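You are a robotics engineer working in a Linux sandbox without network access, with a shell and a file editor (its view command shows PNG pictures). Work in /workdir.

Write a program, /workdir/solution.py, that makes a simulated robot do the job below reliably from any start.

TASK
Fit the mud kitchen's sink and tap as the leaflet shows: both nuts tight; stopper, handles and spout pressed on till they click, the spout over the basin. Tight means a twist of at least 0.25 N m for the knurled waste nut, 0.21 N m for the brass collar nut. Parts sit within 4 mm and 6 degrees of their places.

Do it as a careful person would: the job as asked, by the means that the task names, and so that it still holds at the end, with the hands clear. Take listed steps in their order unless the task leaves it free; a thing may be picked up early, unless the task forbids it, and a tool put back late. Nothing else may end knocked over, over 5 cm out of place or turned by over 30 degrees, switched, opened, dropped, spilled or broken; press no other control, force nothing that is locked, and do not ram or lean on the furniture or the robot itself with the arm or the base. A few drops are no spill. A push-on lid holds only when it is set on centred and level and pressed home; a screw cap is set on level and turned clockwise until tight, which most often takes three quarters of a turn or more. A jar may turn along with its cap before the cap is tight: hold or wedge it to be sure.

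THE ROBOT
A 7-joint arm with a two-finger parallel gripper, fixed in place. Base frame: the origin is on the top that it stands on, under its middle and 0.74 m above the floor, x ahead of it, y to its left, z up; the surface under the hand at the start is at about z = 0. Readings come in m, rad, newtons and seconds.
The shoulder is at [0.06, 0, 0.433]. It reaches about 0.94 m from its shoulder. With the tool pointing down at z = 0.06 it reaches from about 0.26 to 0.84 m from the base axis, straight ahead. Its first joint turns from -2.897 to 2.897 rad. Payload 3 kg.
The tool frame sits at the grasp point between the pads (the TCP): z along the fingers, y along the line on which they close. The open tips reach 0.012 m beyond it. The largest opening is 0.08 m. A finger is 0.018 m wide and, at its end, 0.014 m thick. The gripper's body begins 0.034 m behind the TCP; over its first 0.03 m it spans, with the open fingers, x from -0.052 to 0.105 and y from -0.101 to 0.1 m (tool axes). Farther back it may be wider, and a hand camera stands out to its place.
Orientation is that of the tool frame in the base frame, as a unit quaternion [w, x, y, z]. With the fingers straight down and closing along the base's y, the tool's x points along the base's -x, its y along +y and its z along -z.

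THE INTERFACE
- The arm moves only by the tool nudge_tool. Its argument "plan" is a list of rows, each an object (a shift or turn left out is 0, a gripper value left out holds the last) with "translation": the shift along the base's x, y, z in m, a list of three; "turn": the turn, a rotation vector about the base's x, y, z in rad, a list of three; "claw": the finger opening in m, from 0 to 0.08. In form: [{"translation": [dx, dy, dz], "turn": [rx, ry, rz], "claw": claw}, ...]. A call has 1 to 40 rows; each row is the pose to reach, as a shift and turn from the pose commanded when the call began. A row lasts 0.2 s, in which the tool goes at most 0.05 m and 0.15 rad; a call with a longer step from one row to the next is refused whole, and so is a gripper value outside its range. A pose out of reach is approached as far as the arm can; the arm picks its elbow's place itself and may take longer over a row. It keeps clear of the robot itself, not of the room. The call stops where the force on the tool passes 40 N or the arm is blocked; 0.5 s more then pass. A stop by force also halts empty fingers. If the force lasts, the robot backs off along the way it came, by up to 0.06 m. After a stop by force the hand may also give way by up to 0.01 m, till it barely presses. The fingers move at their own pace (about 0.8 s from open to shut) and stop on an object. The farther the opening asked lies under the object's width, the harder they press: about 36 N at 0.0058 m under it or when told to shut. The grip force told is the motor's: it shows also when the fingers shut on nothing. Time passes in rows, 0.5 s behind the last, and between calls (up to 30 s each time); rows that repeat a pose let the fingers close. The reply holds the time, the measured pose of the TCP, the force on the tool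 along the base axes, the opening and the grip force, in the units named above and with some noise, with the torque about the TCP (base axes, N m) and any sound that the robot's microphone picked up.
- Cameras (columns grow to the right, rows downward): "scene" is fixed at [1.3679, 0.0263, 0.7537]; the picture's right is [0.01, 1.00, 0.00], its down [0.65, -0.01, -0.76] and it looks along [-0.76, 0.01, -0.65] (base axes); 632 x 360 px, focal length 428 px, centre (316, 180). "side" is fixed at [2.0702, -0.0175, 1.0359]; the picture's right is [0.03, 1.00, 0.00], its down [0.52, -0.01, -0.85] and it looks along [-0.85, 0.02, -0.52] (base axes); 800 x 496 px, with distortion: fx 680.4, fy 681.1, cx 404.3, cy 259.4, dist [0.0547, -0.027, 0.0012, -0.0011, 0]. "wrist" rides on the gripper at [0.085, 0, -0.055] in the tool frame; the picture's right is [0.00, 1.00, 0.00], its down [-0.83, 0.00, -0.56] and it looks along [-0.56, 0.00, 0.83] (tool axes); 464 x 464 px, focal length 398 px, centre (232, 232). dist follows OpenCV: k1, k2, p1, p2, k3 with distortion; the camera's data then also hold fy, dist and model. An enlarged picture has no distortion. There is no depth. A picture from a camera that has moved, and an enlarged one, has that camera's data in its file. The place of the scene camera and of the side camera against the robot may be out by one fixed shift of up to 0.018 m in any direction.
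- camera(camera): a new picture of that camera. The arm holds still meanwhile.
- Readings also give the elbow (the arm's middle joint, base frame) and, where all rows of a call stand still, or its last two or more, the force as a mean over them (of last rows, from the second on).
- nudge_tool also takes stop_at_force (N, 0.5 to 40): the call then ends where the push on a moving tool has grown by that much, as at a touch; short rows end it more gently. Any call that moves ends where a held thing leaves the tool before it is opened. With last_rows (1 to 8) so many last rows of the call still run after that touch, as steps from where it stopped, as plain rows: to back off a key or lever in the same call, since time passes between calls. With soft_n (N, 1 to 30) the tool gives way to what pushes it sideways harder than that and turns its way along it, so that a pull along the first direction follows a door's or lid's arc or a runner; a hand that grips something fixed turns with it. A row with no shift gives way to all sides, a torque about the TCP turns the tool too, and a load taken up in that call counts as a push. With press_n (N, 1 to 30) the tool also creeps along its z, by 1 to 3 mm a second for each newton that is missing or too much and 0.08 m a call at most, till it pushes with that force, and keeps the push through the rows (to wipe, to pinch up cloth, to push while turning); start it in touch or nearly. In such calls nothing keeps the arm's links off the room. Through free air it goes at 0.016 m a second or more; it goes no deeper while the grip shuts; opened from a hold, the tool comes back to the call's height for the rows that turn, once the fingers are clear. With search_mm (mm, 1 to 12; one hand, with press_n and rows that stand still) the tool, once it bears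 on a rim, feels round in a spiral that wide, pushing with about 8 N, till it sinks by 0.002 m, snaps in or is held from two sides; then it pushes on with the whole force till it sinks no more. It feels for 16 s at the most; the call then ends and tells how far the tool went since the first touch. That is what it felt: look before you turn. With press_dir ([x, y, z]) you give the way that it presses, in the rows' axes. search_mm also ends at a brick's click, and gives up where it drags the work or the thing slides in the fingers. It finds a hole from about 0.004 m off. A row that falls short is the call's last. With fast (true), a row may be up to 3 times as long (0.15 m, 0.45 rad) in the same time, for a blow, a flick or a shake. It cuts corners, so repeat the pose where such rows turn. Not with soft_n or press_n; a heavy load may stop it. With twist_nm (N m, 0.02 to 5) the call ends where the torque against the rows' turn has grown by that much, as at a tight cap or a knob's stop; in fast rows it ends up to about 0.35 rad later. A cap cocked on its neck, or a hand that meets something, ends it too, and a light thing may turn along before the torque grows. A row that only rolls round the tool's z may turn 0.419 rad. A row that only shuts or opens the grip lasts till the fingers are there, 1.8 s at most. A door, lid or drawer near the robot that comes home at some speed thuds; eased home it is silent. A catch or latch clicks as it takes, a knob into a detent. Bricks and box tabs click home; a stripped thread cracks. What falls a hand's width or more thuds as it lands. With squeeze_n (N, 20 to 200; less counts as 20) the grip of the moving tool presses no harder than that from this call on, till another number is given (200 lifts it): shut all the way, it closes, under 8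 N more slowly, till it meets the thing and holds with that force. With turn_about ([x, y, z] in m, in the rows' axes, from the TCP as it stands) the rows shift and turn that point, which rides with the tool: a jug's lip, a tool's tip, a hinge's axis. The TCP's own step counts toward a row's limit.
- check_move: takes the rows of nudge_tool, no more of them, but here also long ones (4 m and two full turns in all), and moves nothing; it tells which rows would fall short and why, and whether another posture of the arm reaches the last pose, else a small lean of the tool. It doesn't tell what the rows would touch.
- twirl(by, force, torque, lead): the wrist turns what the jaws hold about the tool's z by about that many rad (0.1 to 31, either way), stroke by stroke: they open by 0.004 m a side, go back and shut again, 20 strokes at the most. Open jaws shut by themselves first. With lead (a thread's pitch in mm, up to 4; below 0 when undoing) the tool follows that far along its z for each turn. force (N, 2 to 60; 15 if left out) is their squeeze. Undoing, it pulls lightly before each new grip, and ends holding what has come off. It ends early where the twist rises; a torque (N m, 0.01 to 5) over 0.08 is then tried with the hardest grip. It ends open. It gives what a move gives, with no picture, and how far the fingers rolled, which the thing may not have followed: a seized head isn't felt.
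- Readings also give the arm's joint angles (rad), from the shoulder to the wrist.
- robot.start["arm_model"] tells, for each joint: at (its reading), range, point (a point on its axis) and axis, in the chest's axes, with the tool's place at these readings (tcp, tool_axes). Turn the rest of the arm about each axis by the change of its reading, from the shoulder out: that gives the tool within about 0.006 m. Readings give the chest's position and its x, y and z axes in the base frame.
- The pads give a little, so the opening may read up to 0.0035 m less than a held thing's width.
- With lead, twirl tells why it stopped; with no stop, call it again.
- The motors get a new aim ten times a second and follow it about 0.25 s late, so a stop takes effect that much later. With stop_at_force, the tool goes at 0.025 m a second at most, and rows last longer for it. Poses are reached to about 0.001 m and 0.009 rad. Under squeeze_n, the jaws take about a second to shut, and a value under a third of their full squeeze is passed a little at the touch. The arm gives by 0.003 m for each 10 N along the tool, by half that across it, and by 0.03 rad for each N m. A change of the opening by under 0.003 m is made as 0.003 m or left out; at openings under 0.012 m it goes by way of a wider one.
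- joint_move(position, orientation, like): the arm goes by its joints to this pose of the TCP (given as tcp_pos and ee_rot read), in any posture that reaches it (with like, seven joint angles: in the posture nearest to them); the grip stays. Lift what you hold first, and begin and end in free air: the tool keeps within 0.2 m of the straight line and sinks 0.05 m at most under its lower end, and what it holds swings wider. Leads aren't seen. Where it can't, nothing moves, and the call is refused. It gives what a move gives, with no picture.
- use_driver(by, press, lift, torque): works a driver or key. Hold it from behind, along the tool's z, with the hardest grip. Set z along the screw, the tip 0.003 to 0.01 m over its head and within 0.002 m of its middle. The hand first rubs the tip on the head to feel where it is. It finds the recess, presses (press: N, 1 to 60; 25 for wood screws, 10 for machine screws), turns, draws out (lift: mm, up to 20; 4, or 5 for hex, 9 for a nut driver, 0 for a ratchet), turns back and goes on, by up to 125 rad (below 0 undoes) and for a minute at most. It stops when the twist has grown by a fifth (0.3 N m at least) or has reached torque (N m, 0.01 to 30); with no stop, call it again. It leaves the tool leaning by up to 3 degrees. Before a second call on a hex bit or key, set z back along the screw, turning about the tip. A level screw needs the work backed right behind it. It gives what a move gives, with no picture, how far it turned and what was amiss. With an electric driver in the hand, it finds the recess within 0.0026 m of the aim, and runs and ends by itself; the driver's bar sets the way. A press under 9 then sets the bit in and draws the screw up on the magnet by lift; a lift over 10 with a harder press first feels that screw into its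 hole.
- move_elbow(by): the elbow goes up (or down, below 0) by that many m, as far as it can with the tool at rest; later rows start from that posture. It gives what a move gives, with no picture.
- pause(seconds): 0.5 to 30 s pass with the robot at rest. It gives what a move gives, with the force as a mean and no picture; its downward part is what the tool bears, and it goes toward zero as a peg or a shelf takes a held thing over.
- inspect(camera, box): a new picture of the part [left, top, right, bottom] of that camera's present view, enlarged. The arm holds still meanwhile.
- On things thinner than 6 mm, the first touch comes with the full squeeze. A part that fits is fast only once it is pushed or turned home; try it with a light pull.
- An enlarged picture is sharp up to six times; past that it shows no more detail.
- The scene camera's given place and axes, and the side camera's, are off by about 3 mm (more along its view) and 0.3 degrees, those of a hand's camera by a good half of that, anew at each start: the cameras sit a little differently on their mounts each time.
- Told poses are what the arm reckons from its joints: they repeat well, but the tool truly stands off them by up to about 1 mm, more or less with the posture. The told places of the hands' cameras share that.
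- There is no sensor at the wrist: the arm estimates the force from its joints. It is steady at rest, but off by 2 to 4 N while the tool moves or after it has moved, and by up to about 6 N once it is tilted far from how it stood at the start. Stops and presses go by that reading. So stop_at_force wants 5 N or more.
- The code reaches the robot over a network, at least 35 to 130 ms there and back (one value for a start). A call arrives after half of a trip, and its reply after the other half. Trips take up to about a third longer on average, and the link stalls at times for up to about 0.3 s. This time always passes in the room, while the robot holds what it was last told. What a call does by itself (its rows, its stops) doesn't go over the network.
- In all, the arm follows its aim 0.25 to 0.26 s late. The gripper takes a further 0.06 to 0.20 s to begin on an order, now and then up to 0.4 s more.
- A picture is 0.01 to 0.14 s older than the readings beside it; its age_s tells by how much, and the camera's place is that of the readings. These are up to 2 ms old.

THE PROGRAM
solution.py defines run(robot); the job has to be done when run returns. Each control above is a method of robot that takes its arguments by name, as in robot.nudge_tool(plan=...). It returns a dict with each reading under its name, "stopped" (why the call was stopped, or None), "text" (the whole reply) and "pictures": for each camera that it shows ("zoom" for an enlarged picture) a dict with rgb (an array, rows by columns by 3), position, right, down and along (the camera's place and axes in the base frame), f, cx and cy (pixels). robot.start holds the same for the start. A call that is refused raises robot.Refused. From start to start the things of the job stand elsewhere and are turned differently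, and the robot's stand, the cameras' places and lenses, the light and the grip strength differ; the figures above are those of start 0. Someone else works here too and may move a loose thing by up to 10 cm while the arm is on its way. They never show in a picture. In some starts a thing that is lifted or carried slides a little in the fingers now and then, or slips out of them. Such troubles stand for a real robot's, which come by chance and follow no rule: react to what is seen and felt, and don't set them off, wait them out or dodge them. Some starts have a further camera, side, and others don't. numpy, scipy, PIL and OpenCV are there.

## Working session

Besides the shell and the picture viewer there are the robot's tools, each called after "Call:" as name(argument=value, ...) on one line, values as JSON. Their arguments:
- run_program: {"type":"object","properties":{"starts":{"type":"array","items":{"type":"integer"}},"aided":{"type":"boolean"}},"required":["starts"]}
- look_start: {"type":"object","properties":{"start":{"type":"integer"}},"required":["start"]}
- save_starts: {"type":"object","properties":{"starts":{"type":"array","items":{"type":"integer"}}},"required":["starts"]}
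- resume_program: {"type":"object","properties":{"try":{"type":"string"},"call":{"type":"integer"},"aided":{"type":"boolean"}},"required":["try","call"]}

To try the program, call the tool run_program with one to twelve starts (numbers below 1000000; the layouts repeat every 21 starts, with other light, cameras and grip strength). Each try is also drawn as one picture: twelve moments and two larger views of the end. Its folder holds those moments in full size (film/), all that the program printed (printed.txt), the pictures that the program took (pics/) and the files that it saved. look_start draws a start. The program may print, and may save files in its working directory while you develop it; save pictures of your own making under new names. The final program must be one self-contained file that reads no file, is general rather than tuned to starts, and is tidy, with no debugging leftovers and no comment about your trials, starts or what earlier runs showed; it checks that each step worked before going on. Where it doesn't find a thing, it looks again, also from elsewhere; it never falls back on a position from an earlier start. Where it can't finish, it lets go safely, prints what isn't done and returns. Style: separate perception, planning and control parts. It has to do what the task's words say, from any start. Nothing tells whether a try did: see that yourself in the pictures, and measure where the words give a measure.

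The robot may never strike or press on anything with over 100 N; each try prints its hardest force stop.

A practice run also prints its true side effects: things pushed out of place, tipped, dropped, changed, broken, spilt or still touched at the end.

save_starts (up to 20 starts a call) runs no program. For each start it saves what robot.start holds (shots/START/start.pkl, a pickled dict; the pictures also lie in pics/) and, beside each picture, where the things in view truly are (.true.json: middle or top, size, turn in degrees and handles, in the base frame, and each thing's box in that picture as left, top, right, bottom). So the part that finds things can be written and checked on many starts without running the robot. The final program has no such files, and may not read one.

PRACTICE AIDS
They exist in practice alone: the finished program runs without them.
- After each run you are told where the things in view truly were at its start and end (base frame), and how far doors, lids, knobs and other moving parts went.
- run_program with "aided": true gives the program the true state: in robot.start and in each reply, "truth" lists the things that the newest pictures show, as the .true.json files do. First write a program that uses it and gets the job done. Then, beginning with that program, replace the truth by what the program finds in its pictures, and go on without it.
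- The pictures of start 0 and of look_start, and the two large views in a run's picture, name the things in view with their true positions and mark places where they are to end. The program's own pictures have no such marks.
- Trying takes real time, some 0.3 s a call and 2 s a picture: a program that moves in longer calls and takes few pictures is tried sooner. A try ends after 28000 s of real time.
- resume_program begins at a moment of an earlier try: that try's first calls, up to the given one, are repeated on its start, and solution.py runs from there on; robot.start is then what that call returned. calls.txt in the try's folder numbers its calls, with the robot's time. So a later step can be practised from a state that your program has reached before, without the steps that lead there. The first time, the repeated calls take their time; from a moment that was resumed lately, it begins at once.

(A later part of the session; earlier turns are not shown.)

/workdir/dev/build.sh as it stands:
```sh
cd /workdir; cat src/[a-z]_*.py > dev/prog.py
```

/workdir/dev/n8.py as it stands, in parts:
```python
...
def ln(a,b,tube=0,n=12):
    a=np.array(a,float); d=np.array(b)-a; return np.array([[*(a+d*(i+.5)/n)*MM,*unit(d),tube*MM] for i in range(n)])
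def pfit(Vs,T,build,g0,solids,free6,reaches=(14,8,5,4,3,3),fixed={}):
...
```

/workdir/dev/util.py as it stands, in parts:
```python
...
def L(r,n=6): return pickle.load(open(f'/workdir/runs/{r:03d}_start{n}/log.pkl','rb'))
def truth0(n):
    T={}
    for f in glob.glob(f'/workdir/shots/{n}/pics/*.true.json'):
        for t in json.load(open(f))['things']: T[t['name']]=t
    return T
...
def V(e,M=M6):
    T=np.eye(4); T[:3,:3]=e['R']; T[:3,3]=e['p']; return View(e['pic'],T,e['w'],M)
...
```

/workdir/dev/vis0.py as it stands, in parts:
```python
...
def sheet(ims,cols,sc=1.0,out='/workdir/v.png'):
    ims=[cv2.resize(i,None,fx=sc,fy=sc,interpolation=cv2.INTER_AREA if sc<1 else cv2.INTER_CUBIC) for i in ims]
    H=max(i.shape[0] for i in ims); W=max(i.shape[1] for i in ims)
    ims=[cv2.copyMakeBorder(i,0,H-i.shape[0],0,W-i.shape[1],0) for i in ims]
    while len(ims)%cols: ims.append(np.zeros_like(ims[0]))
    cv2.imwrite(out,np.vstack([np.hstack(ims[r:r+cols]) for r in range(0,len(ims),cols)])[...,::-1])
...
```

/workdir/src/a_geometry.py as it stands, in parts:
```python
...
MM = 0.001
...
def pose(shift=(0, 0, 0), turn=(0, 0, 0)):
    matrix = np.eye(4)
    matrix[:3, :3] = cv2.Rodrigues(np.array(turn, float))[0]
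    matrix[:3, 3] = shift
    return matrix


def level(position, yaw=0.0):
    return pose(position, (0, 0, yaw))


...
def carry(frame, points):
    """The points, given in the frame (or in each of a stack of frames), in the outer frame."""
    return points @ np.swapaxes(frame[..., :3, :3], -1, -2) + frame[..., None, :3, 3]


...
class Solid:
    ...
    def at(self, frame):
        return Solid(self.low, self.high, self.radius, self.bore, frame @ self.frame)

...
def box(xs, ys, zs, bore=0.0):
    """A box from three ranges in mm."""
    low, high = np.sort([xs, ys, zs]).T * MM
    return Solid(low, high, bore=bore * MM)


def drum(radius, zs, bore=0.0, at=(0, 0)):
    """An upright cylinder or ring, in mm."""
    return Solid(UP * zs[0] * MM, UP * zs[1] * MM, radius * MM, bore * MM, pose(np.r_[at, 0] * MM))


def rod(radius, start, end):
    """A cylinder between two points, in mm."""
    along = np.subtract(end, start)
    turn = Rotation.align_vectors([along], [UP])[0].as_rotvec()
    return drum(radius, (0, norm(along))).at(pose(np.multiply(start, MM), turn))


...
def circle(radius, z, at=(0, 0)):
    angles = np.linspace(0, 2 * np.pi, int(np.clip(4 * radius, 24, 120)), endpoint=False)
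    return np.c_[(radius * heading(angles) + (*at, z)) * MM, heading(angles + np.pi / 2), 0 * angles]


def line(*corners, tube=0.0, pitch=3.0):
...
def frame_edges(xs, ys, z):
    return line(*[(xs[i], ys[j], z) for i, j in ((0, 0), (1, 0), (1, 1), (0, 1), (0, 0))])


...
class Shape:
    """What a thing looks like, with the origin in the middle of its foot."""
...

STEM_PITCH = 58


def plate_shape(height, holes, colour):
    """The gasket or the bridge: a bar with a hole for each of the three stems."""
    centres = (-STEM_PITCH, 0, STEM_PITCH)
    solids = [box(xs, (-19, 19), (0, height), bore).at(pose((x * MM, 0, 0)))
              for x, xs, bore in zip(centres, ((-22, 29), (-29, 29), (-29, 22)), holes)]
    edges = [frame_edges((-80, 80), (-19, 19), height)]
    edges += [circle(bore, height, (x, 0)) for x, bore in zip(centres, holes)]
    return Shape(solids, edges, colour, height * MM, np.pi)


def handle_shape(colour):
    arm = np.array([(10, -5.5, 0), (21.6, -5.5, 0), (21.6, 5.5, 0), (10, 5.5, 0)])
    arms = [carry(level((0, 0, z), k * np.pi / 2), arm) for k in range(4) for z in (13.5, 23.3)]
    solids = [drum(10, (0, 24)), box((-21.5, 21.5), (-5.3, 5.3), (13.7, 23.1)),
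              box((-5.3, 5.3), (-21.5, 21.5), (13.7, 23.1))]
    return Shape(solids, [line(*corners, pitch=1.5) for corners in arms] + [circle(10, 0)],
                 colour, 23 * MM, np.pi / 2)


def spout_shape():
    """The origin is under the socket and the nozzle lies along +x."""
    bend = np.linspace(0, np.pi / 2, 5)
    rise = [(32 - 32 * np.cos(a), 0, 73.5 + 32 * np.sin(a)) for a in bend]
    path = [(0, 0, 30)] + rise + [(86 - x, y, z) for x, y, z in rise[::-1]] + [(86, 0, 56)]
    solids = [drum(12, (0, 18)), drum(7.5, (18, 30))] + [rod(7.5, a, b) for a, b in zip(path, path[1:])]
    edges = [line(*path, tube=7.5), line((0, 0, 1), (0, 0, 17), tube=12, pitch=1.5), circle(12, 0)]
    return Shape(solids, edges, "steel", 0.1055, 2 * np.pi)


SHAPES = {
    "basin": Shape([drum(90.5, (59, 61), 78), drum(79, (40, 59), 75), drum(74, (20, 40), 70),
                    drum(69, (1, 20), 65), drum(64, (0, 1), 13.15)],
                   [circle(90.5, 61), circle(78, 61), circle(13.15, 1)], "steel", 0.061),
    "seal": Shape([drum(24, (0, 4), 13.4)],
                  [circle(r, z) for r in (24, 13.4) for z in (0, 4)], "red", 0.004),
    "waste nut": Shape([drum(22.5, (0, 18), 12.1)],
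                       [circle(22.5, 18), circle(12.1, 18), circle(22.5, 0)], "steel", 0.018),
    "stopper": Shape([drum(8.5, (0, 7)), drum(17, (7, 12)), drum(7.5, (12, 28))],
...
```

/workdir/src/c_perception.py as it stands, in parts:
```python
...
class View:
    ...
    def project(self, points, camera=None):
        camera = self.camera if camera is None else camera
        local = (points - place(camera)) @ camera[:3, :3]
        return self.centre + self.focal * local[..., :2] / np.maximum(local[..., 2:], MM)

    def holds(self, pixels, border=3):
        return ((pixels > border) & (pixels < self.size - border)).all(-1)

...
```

View /workdir/v.png

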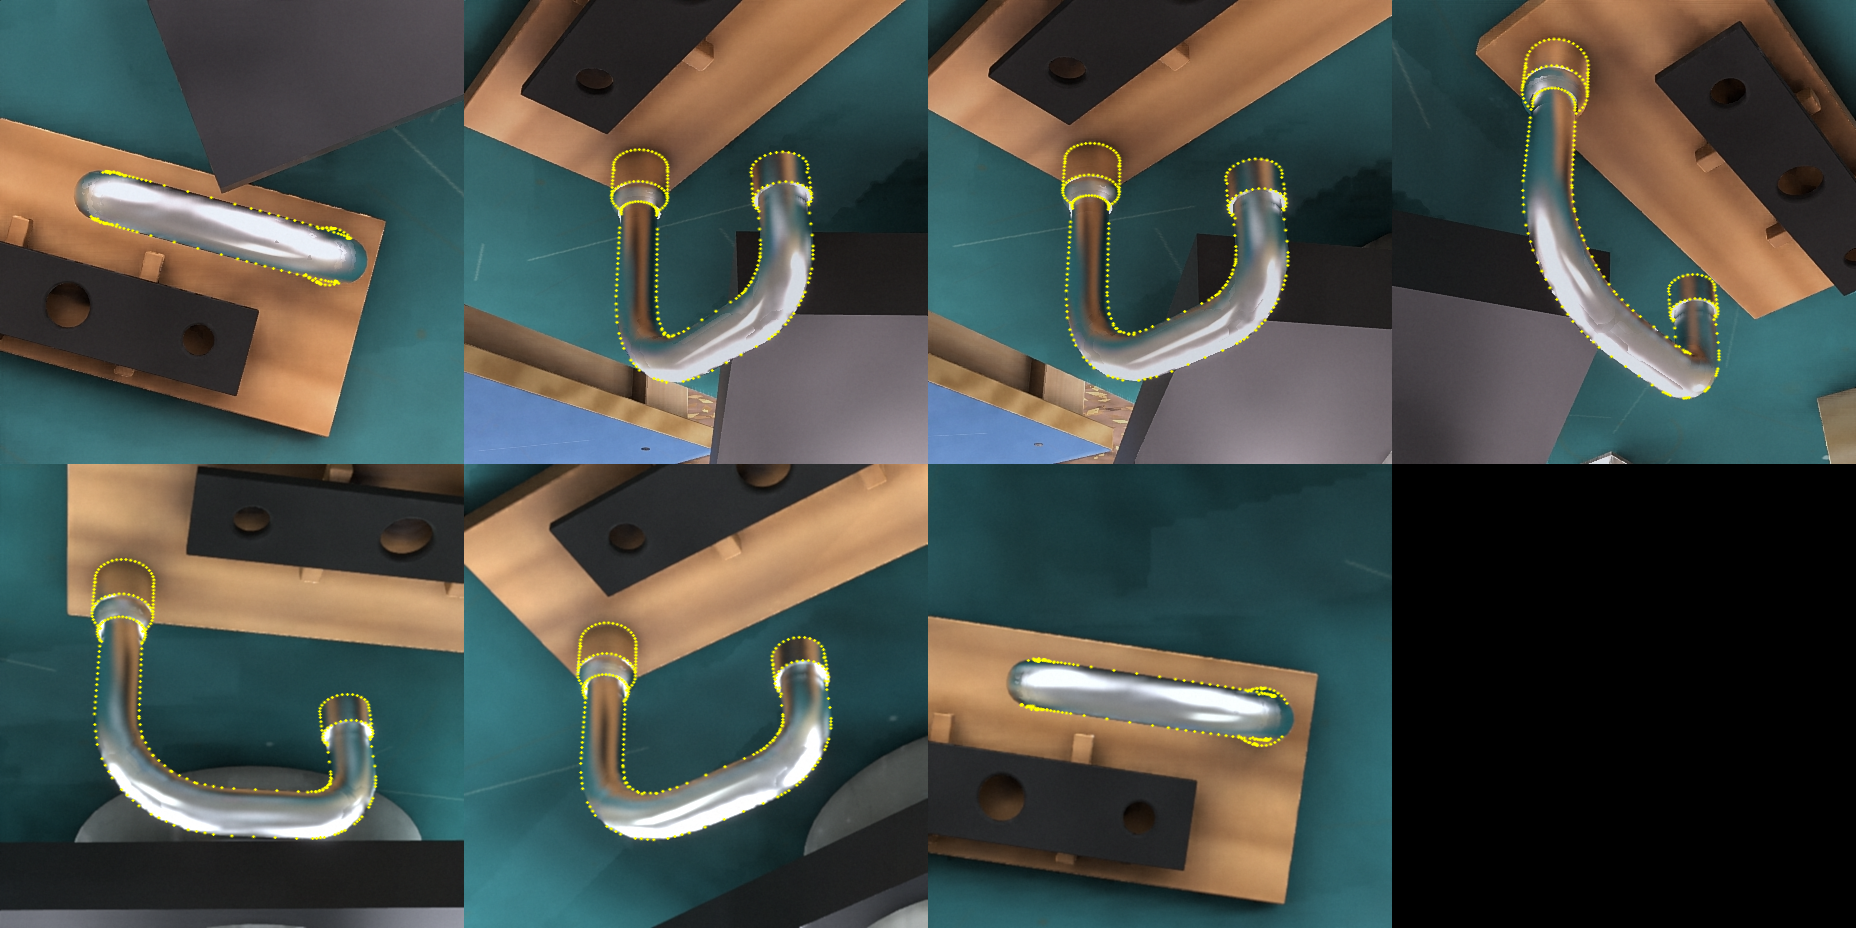

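```bash
cd /workdir; python - <<'E'
s=open('src/a_geometry.py').read()
a=s.index('STEM_PITCH = 58')
open('src/a_geometry.py','w').write(s[:a].rstrip()+'\n')
w=open('src/b_world.py').read()
new='''

STEM_PITCH = 58


def nut_shape(radius, bore, height, colour):
    """A knurled ring whose rims are chamfered."""
    solids = [drum(radius - 0.3, (1, height - 0.8), bore + 0.2), drum(radius - 1, (0, height), bore + 1.2)]
    rims = ((radius - 0.8, height), (radius, height - 0.8), (bore + 1, height), (bore, height - 1), (radius - 0.2, 1))
    return Shape(solids, [circle(r, z) for r, z in rims], colour, height * MM)


def plate_shape(height, holes, chamfer, colour):
    """The gasket or the bridge: a bar with a hole for each of the three stems."""
    centres = (-STEM_PITCH, 0, STEM_PITCH)
    solids = [box(xs, (-19, 19), (0, height), bore + chamfer / 2).at(pose((x * MM, 0, 0)))
              for x, xs, bore in zip(centres, ((-22, 29), (-29, 29), (-29, 22)), holes)]
    edges = [frame_edges((-80, 80), (-19, 19), z) for z in (0, height)]
    for x, bore in zip(centres, holes):
        edges += [circle(bore + chamfer, height, (x, 0)), circle(bore, height - chamfer if chamfer else 0, (x, 0))]
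    return Shape(solids, edges, colour, height * MM, np.pi)


def handle_shape(colour):
    """A hub with a cross of four arms, whose edges are rounded."""
    corners = [(y, z) for y in (-3.5, 3.5) for z in (17, 22.5)]
    arm = [((11, *corner), (20, *corner)) for corner in corners]
    arm += [((20, *corners[i]), (20, *corners[j])) for i, j in ((0, 1), (1, 3), (3, 2), (2, 0))]
    edges = [line(*carry(level((0, 0, 0), k * np.pi / 2), np.array(ends)), tube=2, pitch=1.5)
             for k in range(4) for ends in arm]
    solids = [drum(10.8, (0, 11)), drum(9.5, (11, 24)), drum(8.7, (24, 26)),
              box((-21.3, 21.3), (-4.8, 4.8), (15.7, 23.9)), box((-4.8, 4.8), (-21.3, 21.3), (15.7, 23.9))]
    return Shape(solids, edges + [circle(11, 1), circle(9, 26)], colour, 0.024, np.pi / 2)


def spout_shape():
    """The origin is under the socket and the nozzle lies along +x."""
    bend = np.linspace(0, np.pi / 2, 5)
    path = ([(0, 0, 31)] + [(37 - 37 * np.cos(a), 0, 70.5 + 37 * np.sin(a)) for a in bend]
            + [(67 + 18 * np.sin(a), 0, 89.5 + 18 * np.cos(a)) for a in bend] + [(85, 0, 73)])
    solids = [drum(11.7, (0, 19)), drum(8.5, (19, 31)), drum(9, (60, 72), at=(85, 0))]
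    edges = [line(*path, tube=8), line((0, 0, 1), (0, 0, 18), tube=12, pitch=1.5),
             line((85, 0, 61), (85, 0, 71), tube=9.3, pitch=1.5), circle(12, 0), circle(12, 19.3),
             circle(9, 28.5), circle(9.3, 60, (85, 0)), circle(9.3, 72, (85, 0))]
    return Shape(solids + [rod(7.6, a, b) for a, b in zip(path, path[1:])], edges, "steel", 0.112, 2 * np.pi)


SHAPES = {
    "basin": Shape([drum(90.7, (59, 60.5), 80), drum(80, (45, 59), 77), drum(76.5, (30, 45), 73.5),
                    drum(73, (15, 30), 70), drum(69, (2.5, 15), 66), drum(65, (0, 2.5), 13.5)],
                   [circle(91, 60.2), circle(79.5, 60), circle(13.3, 2)], "steel", 0.06),
    "seal": Shape([drum(24, (0, 4), 13)], [circle(r, z) for r in (24, 13) for z in (0.3, 3.9)], "red", 0.004),
    "waste nut": nut_shape(23, 12.3, 18, "steel"),
    "stopper": Shape([drum(8.5, (0, 7)), drum(16.8, (7, 9.5)), drum(14, (9.5, 12)), drum(7.7, (12, 26)),
                      drum(5.8, (26, 29))],
                     [circle(17, 7.3), circle(17, 9.5), circle(8, 26.2), circle(6, 29),
                      line((0, 0, 13), (0, 0, 26), tube=8, pitch=1.5)], "black", 0.01),
    "gasket": plate_shape(5, (7, 9.9, 7), 0, "black"),
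    "bridge": plate_shape(20, (6.7, 9.7, 6.7), 1.1, "steel"),
    "collar nut": nut_shape(16, 9.25, 13, "brass"),
    "red handle": handle_shape("red"),
    "blue handle": handle_shape("blue"),
    "spout": spout_shape(),
}

# Three parts are handed out on wooden rests, at these heights.
REST_HEIGHT = {"seal": 0.016, "gasket": 0.020, "spout": 0.0104}
SEAL_REST = [drum(50, (0, 8)), drum(30, (8, 16))]
PARTS_BOARD = ([box((-24, 186), (-22, 78), (0, 10))]
               + [box((x - 4, x + 4), (18, 78), (10, 20)) for x in (72, 133)])      # in the spout's frame
SPOUT_FROM_GASKET = (0.105, 0.049)
SPOUT_LEAN = 0.03

# The leaflet leans back from its front edge, which lies along y; it faces +x.
LEAFLET_TOP = (-153, 265)
LEAFLET = Shape(
    [box((-193, 0), (-210, 210), (0, 6))]
    + [box((-193 + 30 * k / 8, LEAFLET_TOP[0] * k / 8 - 6), (-210, 210), (33 * k, 33 * k + 33)) for k in range(8)],
    [line((0, -210, 0), (0, 210, 0), (LEAFLET_TOP[0], 210, LEAFLET_TOP[1]),
          (LEAFLET_TOP[0], -210, LEAFLET_TOP[1]), (0, -210, 0))], period=2 * np.pi)
'''
open('src/b_world.py','w').write(new+w)
E
sh dev/build.sh; cd dev; cat > n11.py <<'E'
from n8 import *
ims=[]
for n in (0,8,6,3):
    t=truth0(n).get('leaflet')
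    if n==0: t=dict(centre=[.343,-.255],yaw=146)
    if not t: print(n,'none'); continue
    F=level([*t['centre'][:2],0],np.radians(t['yaw']-90))
    if n==8 : print(t); 
    F=F@pose((0.0965,0,0))
    Vs=[V(e,M0) for e in L(27,n)]
    Vs=[v for v in Vs if v.holds(v.project(carry(F,np.vstack(LEAFLET.edges)[:,:3]))).mean()>0.25]
    def lb(g): return [ln((0,-g['w'],g['z0']),(0,g['w'],g['z0']),n=40),ln((g['x'],-g['w'],g['z']),(g['x'],g['w'],g['z']),n=40)]+[ln((0,s*g['w'],g['z0']),(g['x'],s*g['w'],g['z']),n=30) for s in (-1,1)]
    r=pfit(Vs,F,lb,dict(w=210,z0=2,x=-153,z=265),lambda g:[],np.zeros(6),(16,10,6,4,3)); ims+=r[0][:2]
sheet(ims,4,0.8)
E
python n11.py
```

```text
  pos [ 396.96 -175.      0.  ] [0. 0. 0.] off [-0.09 -0.01] med 0.19
   {'w': 208.91, 'z0': 1.28, 'x': -153.61, 'z': 263.56}
{'name': 'leaflet', 'centre': [0.451, 0.082, 0.133], 'size': [0.42, 0.193, 0.265], 'yaw': -167.0, 'tilt': 0, 'foot_top_z': [0.0, 0.265], 'box': [167, 33, 332, 192]}
  pos [429.29 176.03   0.  ] [0. 0. 0.] off [ 0.05 -0.19  2.1   0.29] med 0.13
   {'w': 212.53, 'z0': 3.84, 'x': -149.07, 'z': 260.84}
  pos [ 160.03 -400.24    0.  ] [0. 0. 0.] off [-0.12 -0.01] med 0.16
   {'w': 213.19, 'z0': 6.02, 'x': -151.43, 'z': 265.79}
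3 none
```

View /workdir/v.png

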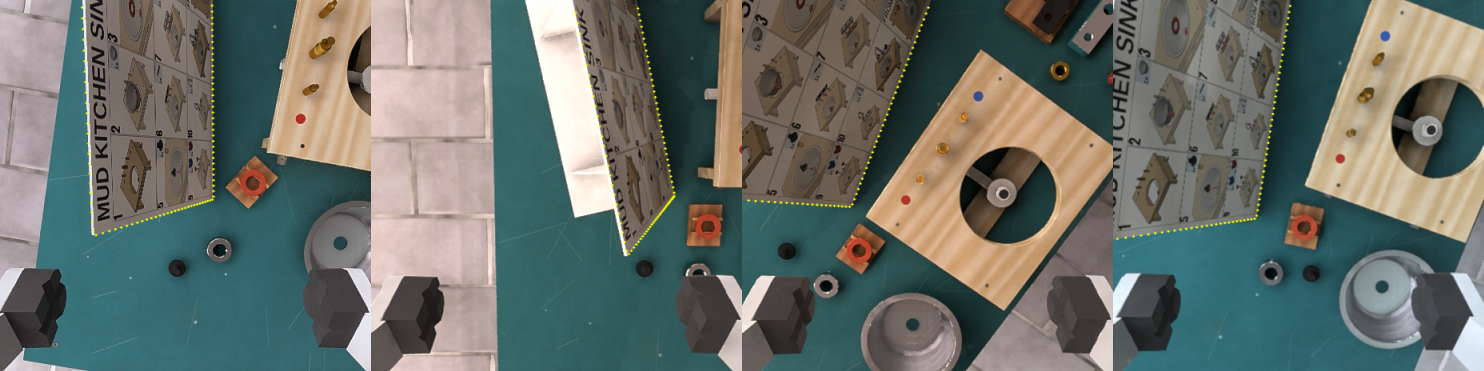

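```bash
cd /workdir; for r in 011 014 024 025; do echo "== $r"; sed -n '/^def run(robot)/,$p' runs/${r}_start6/solution.py | cut -c1-220; done; cut -c1-250 runs/014_start6/say.txt; tail -12 runs/024_start6/say.txt | cut -c1-330
```

```text
== 011
def run(robot):
    a=mk(robot)
    B=np.array([.474,-.6535,0]); first=True
    th,depth,rr=14,26,.080
    for i in range(3):
        az=0.; u=unit(az); g=B-u*rr+Z*0.060
        R=tiltR(az,th); z=R[:,2]
        if first: a.jm(g+Z*0.15,R); first=False
        a.go(g-z*0.03,R,claw=0.045,verbose=False); B2,_=where(a,'basin')
        if np.linalg.norm(B2-B)<0.002: break
        B=B2
    p=g+z*(depth-12)*1e-3
    a.go(p,step=0.01,hold=1,stop_at_force=8); full(a,'pre')
    a.go(claw=0.0,hold=5); tr(a,'basin'); full(a,'shut')
    a.go(p+Z*0.17,step=0.02,hold=1); tr(a,'basin'); full(a,'lift')
    a.go(DR+[0,.075,.22],tiltR(-np.pi/2,19),hold=1); t=thing(a,'basin'); say(t)
    off=a.pos-np.array(t['centre']); say(off)
    a.go(DR+[off[0],off[1],.135],hold=1,step=0.02);  say(thing(a,'basin')); full(a,'hover')
    a.go(a.p-Z*0.035,step=0.005,stop_at_force=6); say(thing(a,'basin')); full(a,'down'); watch(a,DR+Z*.09,0.1)
    a.go(claw=0.035,hold=4); say(thing(a,'basin')); full(a,'open'); watch(a,DR+Z*.09,0.1)
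    savelog()
== 014
def run(robot):
    a=mk(robot)
    say(thing(a,'waste nut'),thing(a,'seal'))
    r=a.go(hold=8,press_n=10); say(r['text']); say(thing(a,'waste nut'),thing(a,'seal')); full(a,'pressed')
    a.sync()
    for i in range(3):
        r=a.call('twirl',by=6.3,force=15,torque=0.35,lead=2.0); say(r['text']); say(thing(a,'waste nut'),thing(a,'seal')); full(a,'tw')
        if r['stopped']: break
    savelog()
== 024
def run(robot):
    a=mk(robot)
    for s,yaw in ((1,-np.pi/2),(-1,-np.pi/2)):
        P=MID+[0,0.034*s,0]
        a.go(P+Z*0.2,down(yaw),claw=0.004); a.go(P+Z*0.135,step=0.02,stop_at_force=10)
        a.go(P+Z*0.10,step=0.003,stop_at_force=28); say(thing(a,'gasket')); watch(a,MID+Z*0.13,0.08); a.go(P+Z*0.2)
    P,yaw=where(a,'bridge')
    pick(a,'bridge',yaw,0.011,0.06)
    R=Rz(np.pi/2-yaw)@a.R
    a.go(a.p+Z*0.06); a.go(MID+Z*0.22,R)
    a.go(MID+Z*0.188,hold=1); full(a,'b hover'); t=thing(a,'bridge'); say(t)
    servo(a,MID+[0,0.0006,0],np.arange(0.178,0.11,-0.01)); full(a,'b down'); say(thing(a,'bridge'),thing(a,'gasket')); watch(a,MID+Z*0.13,0.08)
    a.go(claw=0.055,hold=4); say(thing(a,'bridge'))
    a.go(a.p+Z*0.1); full(a,'b after')
    pick(a,'collar',-np.pi/2,0.002,0.055)
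    a.go(a.p+Z*0.06); a.go(MID+Z*0.22,down(0.))
    a.go(MID+Z*0.175,hold=1); full(a,'c hover'); say(thing(a,'collar'))
    servo(a,MID,np.arange(0.168,0.11,-0.006)); full(a,'c down'); say(thing(a,'collar')); watch(a,MID+Z*0.13,0.08)
    for i in range(3):
        r=a.call('twirl',by=25,force=15,torque=0.3,lead=1.5); say(*brief(r)); say(thing(a,'collar')); full(a,'tw')
        if r['stopped']: break
    a.sync(); a.go(a.p+Z*0.1)
    sc=a.s0['pictures']['side']; P=np.array([0.53,-0.03,0.42]); v=P+Z*0.04-sc['position']; v/=np.linalg.norm(v); z=-Z+v*v[2]; z/=np.linalg.norm(z)
    a.go(a.p+Z*0.1); a.go(claw=0.05)
    for R in (np.c_[v,np.cross(z,v),z],np.c_[np.cross(-v,z),-v,z]):
        a.jm(P,R); watch(a,P-z*0.06,0.10,'side'); LOG.append(dict(p=a.pos,R=a.rot))
    savelog()
== 025
def run(robot):
    a=mk(robot)
    for name,s in (('red tap',-1),('blue tap',1)):
        P,yaw=where(a,name); y=(yaw+np.pi/4+np.pi/4)%(np.pi/2)-np.pi/4
        pick(a,name,y,0.008,0.066)
        G=MID+[0,0.0575*s,0]
        a.go(a.p+Z*0.06); a.go(G+Z*0.22,down(np.pi/4))
        a.go(G+Z*0.17,hold=1); full(a,'h hover'); say(thing(a,name))
        a.go(G+Z*0.12+[0,0.001*(s>0),0],step=0.003,stop_at_force=6); full(a,'h down'); say(thing(a,name))
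        for f in (10,18,26,30):
            r=a.go(hold=8,press_n=f); a.sync(); say(thing(a,name))
            if 'heard' in r['text']: say(r.keys(),r.get('heard')); break
        a.go(claw=0.06,hold=4); full(a,'h open'); say(thing(a,name))
        a.go(a.p+Z*0.1)
    P,yaw=where(a,'spout'); u=unit(yaw+np.pi/2); ris=P+u*0.0405
    a.go([0.36,0.0,0.3],down(-1.7),claw=0.035)
    for pitch in (0,0.3,-0.3,-0.6):
        R=down(yaw-np.pi/2,pitch); rows=[]
        for p in (ris+Z*0.092-R[:,2]*0.07,ris+Z*0.092):
            rows.append({'translation':(p-a.p).tolist(),'turn':logR(R@a.R.T).tolist()})
        r=robot.check_move(plan=rows); say(pitch,r['text'],list(r))
    savelog()
{'name': 'knurled waste nut', 'centre': [0.433, -0.35, 0.06], 'size': [0.046, 0.046, 0.018], 'yaw': 164.0, 'tilt': 0, 'foot_top_z': [0.051, 0.07]} {'name': 'red waste seal', 'centre': [0.433, -0.35, 0.049], 'size': [0.048, 0.048, 0.004], 'yaw': 8.0, 
go [ 433.5 -350.6   72.2] e [ 0.2 -0.3 -0.2] r [2 0 4] F [1.5, 5.5, 9.4] M [-0.26, 0.06, 0.09] w 0.044 31.1
clock: 69.3
tcp_pos: [0.4335, -0.3506, 0.0722]
ee_rot: [-0.001, -0.002, 1.0, 0.0]
wrist_force: [1.5, 5.5, 9.4]
mean force: [1.47, 5.25, 8.99]
moment: [-0.26, 0.06, 0.09]
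gripper_width: 0.044
grasp_force: 31.1
joint angles: [-0.75, 0.651, -0.002, 2.264, 0.003, 0.229, -0.759]
elbow: [0.248, -0.1749, 0.6351]
joints allow a turn about the tool's z of: [3.665, -3.665]
chest position: [0.0, 0.0, 0.4329]
chest axes: [[1.0, 0.0, 0.0001], [0.0, 1.0, -0.0001], [-0.0001, 0.0001, 1.0]]
{'name': 'knurled waste nut', 'centre': [0.433, -0.35, 0.06], 'size': [0.046, 0.046, 0.018], 'yaw': 164.0, 'tilt': 0, 'foot_top_z': [0.051, 0.069]} {'name': 'red waste seal', 'centre': [0.433, -0.35, 0.049], 'size': [0.048, 0.048, 0.004], 'yaw': 8.0,
clock: 89.2
tcp_pos: [0.4338, -0.3504, 0.0679]
ee_rot: [-0.002, 1.0, -0.007, 0.002]
wrist_force: [1.0, 2.5, 1.6]
mean force: [1.06, 2.58, 1.23]
moment: [-0.19, 0.04, 0.14]
gripper_width: 0.0673
grasp_force: 0.1
joint angles: [-0.141, 0.778, -0.492, 2.18, 0.97, 0.419, 1.721]
elbow: [0.325, -0.077, 0.6069]
chest position: [0.0, 0.0, 0.4329]
chest axes: [[1.0, 0.0, 0.0], [0.0, 1.0, 0.0], [0.0, 0.0, 1.0]]
fingers rolled: 6.301
strokes: 3
{'name': 'knurled waste nut', 'centre': [0.434, -0.35, 0.055], 'size': [0.046, 0.046, 0.018], 'yaw': 164.0, 'tilt': 0, 'foot_top_z': [0.046, 0.064]} {'name': 'red waste seal', 'centre': [0.434, -0.35, 0.044], 'size': [0.048, 0.048, 0.004], 'yaw': -6.
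clock: 119.1
tcp_pos: [0.4334, -0.35, 0.0662]
ee_rot: [0.002, 1.0, -0.016, 0.0]
wrist_force: [1.5, 0.9, 0.8]
mean force: [1.45, 0.89, 0.83]
moment: [-0.17, 0.11, 0.03]
gripper_width: 0.0673
grasp_force: 0.0
joint angles: [-0.126, 0.789, -0.504, 2.176, 0.99, 0.419, 1.733]
elbow: [0.328, -0.0738, 0.605]
chest position: [0.0, 0.0, 0.4329]
chest axes: [[1.0, 0.0, 0.0], [0.0, 1.0, 0.0], [0.0, 0.0, 1.0]]
fingers rolled: 6.301
strokes: 3
{'name': 'knurled waste nut', 'centre': [0.434, -0.35, 0.054], 'size': [0.046, 0.046, 0.018], 'yaw': 163.0, 'tilt': 0, 'foot_top_z': [0.045, 0.063]} {'name': 'red waste seal', 'centre': [0.434, -0.35, 0.043], 'size': [0.048, 0.048, 0.004], 'yaw': -11
clock: 149.0
tcp_pos: [0.4335, -0.3502, 0.0652]
ee_rot: [0.002, 1.0, -0.025, 0.0]
wrist_force: [0.0, 1.5, -0.2]
mean force: [-0.05, 1.41, -0.14]
moment: [-0.19, -0.11, -0.02]
gripper_width: 0.0673
grasp_force: 0.0
joint angles: [-0.117, 0.796, -0.511, 2.173, 1.0, 0.424, 1.744]
elbow: [0.329, -0.0719, 0.603]
chest position: [0.0, 0.0, 0.4329]
chest axes: [[1.0, 0.0, 0.0], [0.0, 1.0, 0.0], [0.0, 0.0, 1.0]]
fingers rolled: 6.301
strokes: 3
{'name': 'knurled waste nut', 'centre': [0.434, -0.35, 0.052], 'size': [0.046, 0.046, 0.018], 'yaw': 162.0, 'tilt': 0, 'foot_top_z': [0.043, 0.061]} {'name': 'red waste seal', 'centre': [0.434, -0.35, 0.041], 'size': [0.048, 0.048, 0.004], 'yaw': -13
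{'name': 'brass collar nut', 'centre': [0.298, -0.35, 0.135], 'size': [0.032, 0.032, 0.013], 'yaw': -168.0, 'tilt': 0, 'foot_top_z': [0.128, 0.141]}
clock: 397.0 tcp_pos: [0.2977, -0.3503, 0.1387] ee_rot: [0.002, 0.984, -0.176, 0.002] mean force: [1.47, 0.82, -0.73] moment: [-0.15, 0.1, 0.08] gripper_width: 0.0474 grasp_force: 0.0 fingers rolled: 19.199 strokes: 7
{'name': 'brass collar nut', 'centre': [0.298, -0.35, 0.13], 'size': [0.032, 0.032, 0.013], 'yaw': -178.0, 'tilt': 0, 'foot_top_z': [0.123, 0.136]}
clock: 459.7 tcp_pos: [0.2974, -0.35, 0.1348] ee_rot: [0.001, 0.983, -0.185, -0.003] mean force: [1.96, 0.05, 1.68] moment: [-0.03, 0.21, -0.04] gripper_width: 0.0451 grasp_force: 0.1 fingers rolled: 15.708 strokes: 6
{'name': 'brass collar nut', 'centre': [0.298, -0.35, 0.126], 'size': [0.032, 0.032, 0.013], 'yaw': 1.0, 'tilt': 0, 'foot_top_z': [0.12, 0.133]}
clock: 485.5 tcp_pos: [0.2978, -0.3499, 0.1338] ee_rot: [0.0, 0.965, 0.264, -0.003] mean force: [0.77, 0.24, 1.63] moment: [-0.11, -0.03, -0.05] gripper_width: 0.0455 grasp_force: 0.0 fingers rolled: 2.601 strokes: 3 stopped: the twist at the wrist rose to the torque asked for
{'name': 'brass collar nut', 'centre': [0.298, -0.35, 0.126], 'size': [0.032, 0.032, 0.013], 'yaw': -169.0, 'tilt': 0, 'foot_top_z': [0.119, 0.132]}
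go [ 298.1 -349.8  233.7] e [ 0.3  0.1 -0.1] r [0 0 0] F [1.4, 1.1, 0.9] M [-0.13, 0.02, 0.08] w 0.0455 0.0
go [ 297.4 -350.1  334.2] e [-0.4 -0.2  0.4] r [-2 -1  0] F [2.2, 0.9, -0.5] M [-0.19, 0.17, 0.12] w 0.0455 0.1
go [ 297.5 -350.1  334.2] e [-0.3 -0.2  0.4] r [0 0 0] F [2.2, 0.8, -0.6] M [-0.19, 0.16, 0.1] w 0.0496 0.1
jm [530.2 -29.6 420.1] e [0.2 0.4 0.1] r [ 0  2 -3] F [-0.1, 0.6, 0.9] M [-0.19, -0.16, -0.15] w 0.0496 0.0
jm [530.  -29.9 419.8] e [ 0.   0.1 -0.2] r [-1  1  4] F [1.8, 0.6, 0.6] M [-0.15, 0.06, 0.06] w 0.0496 0.1
```

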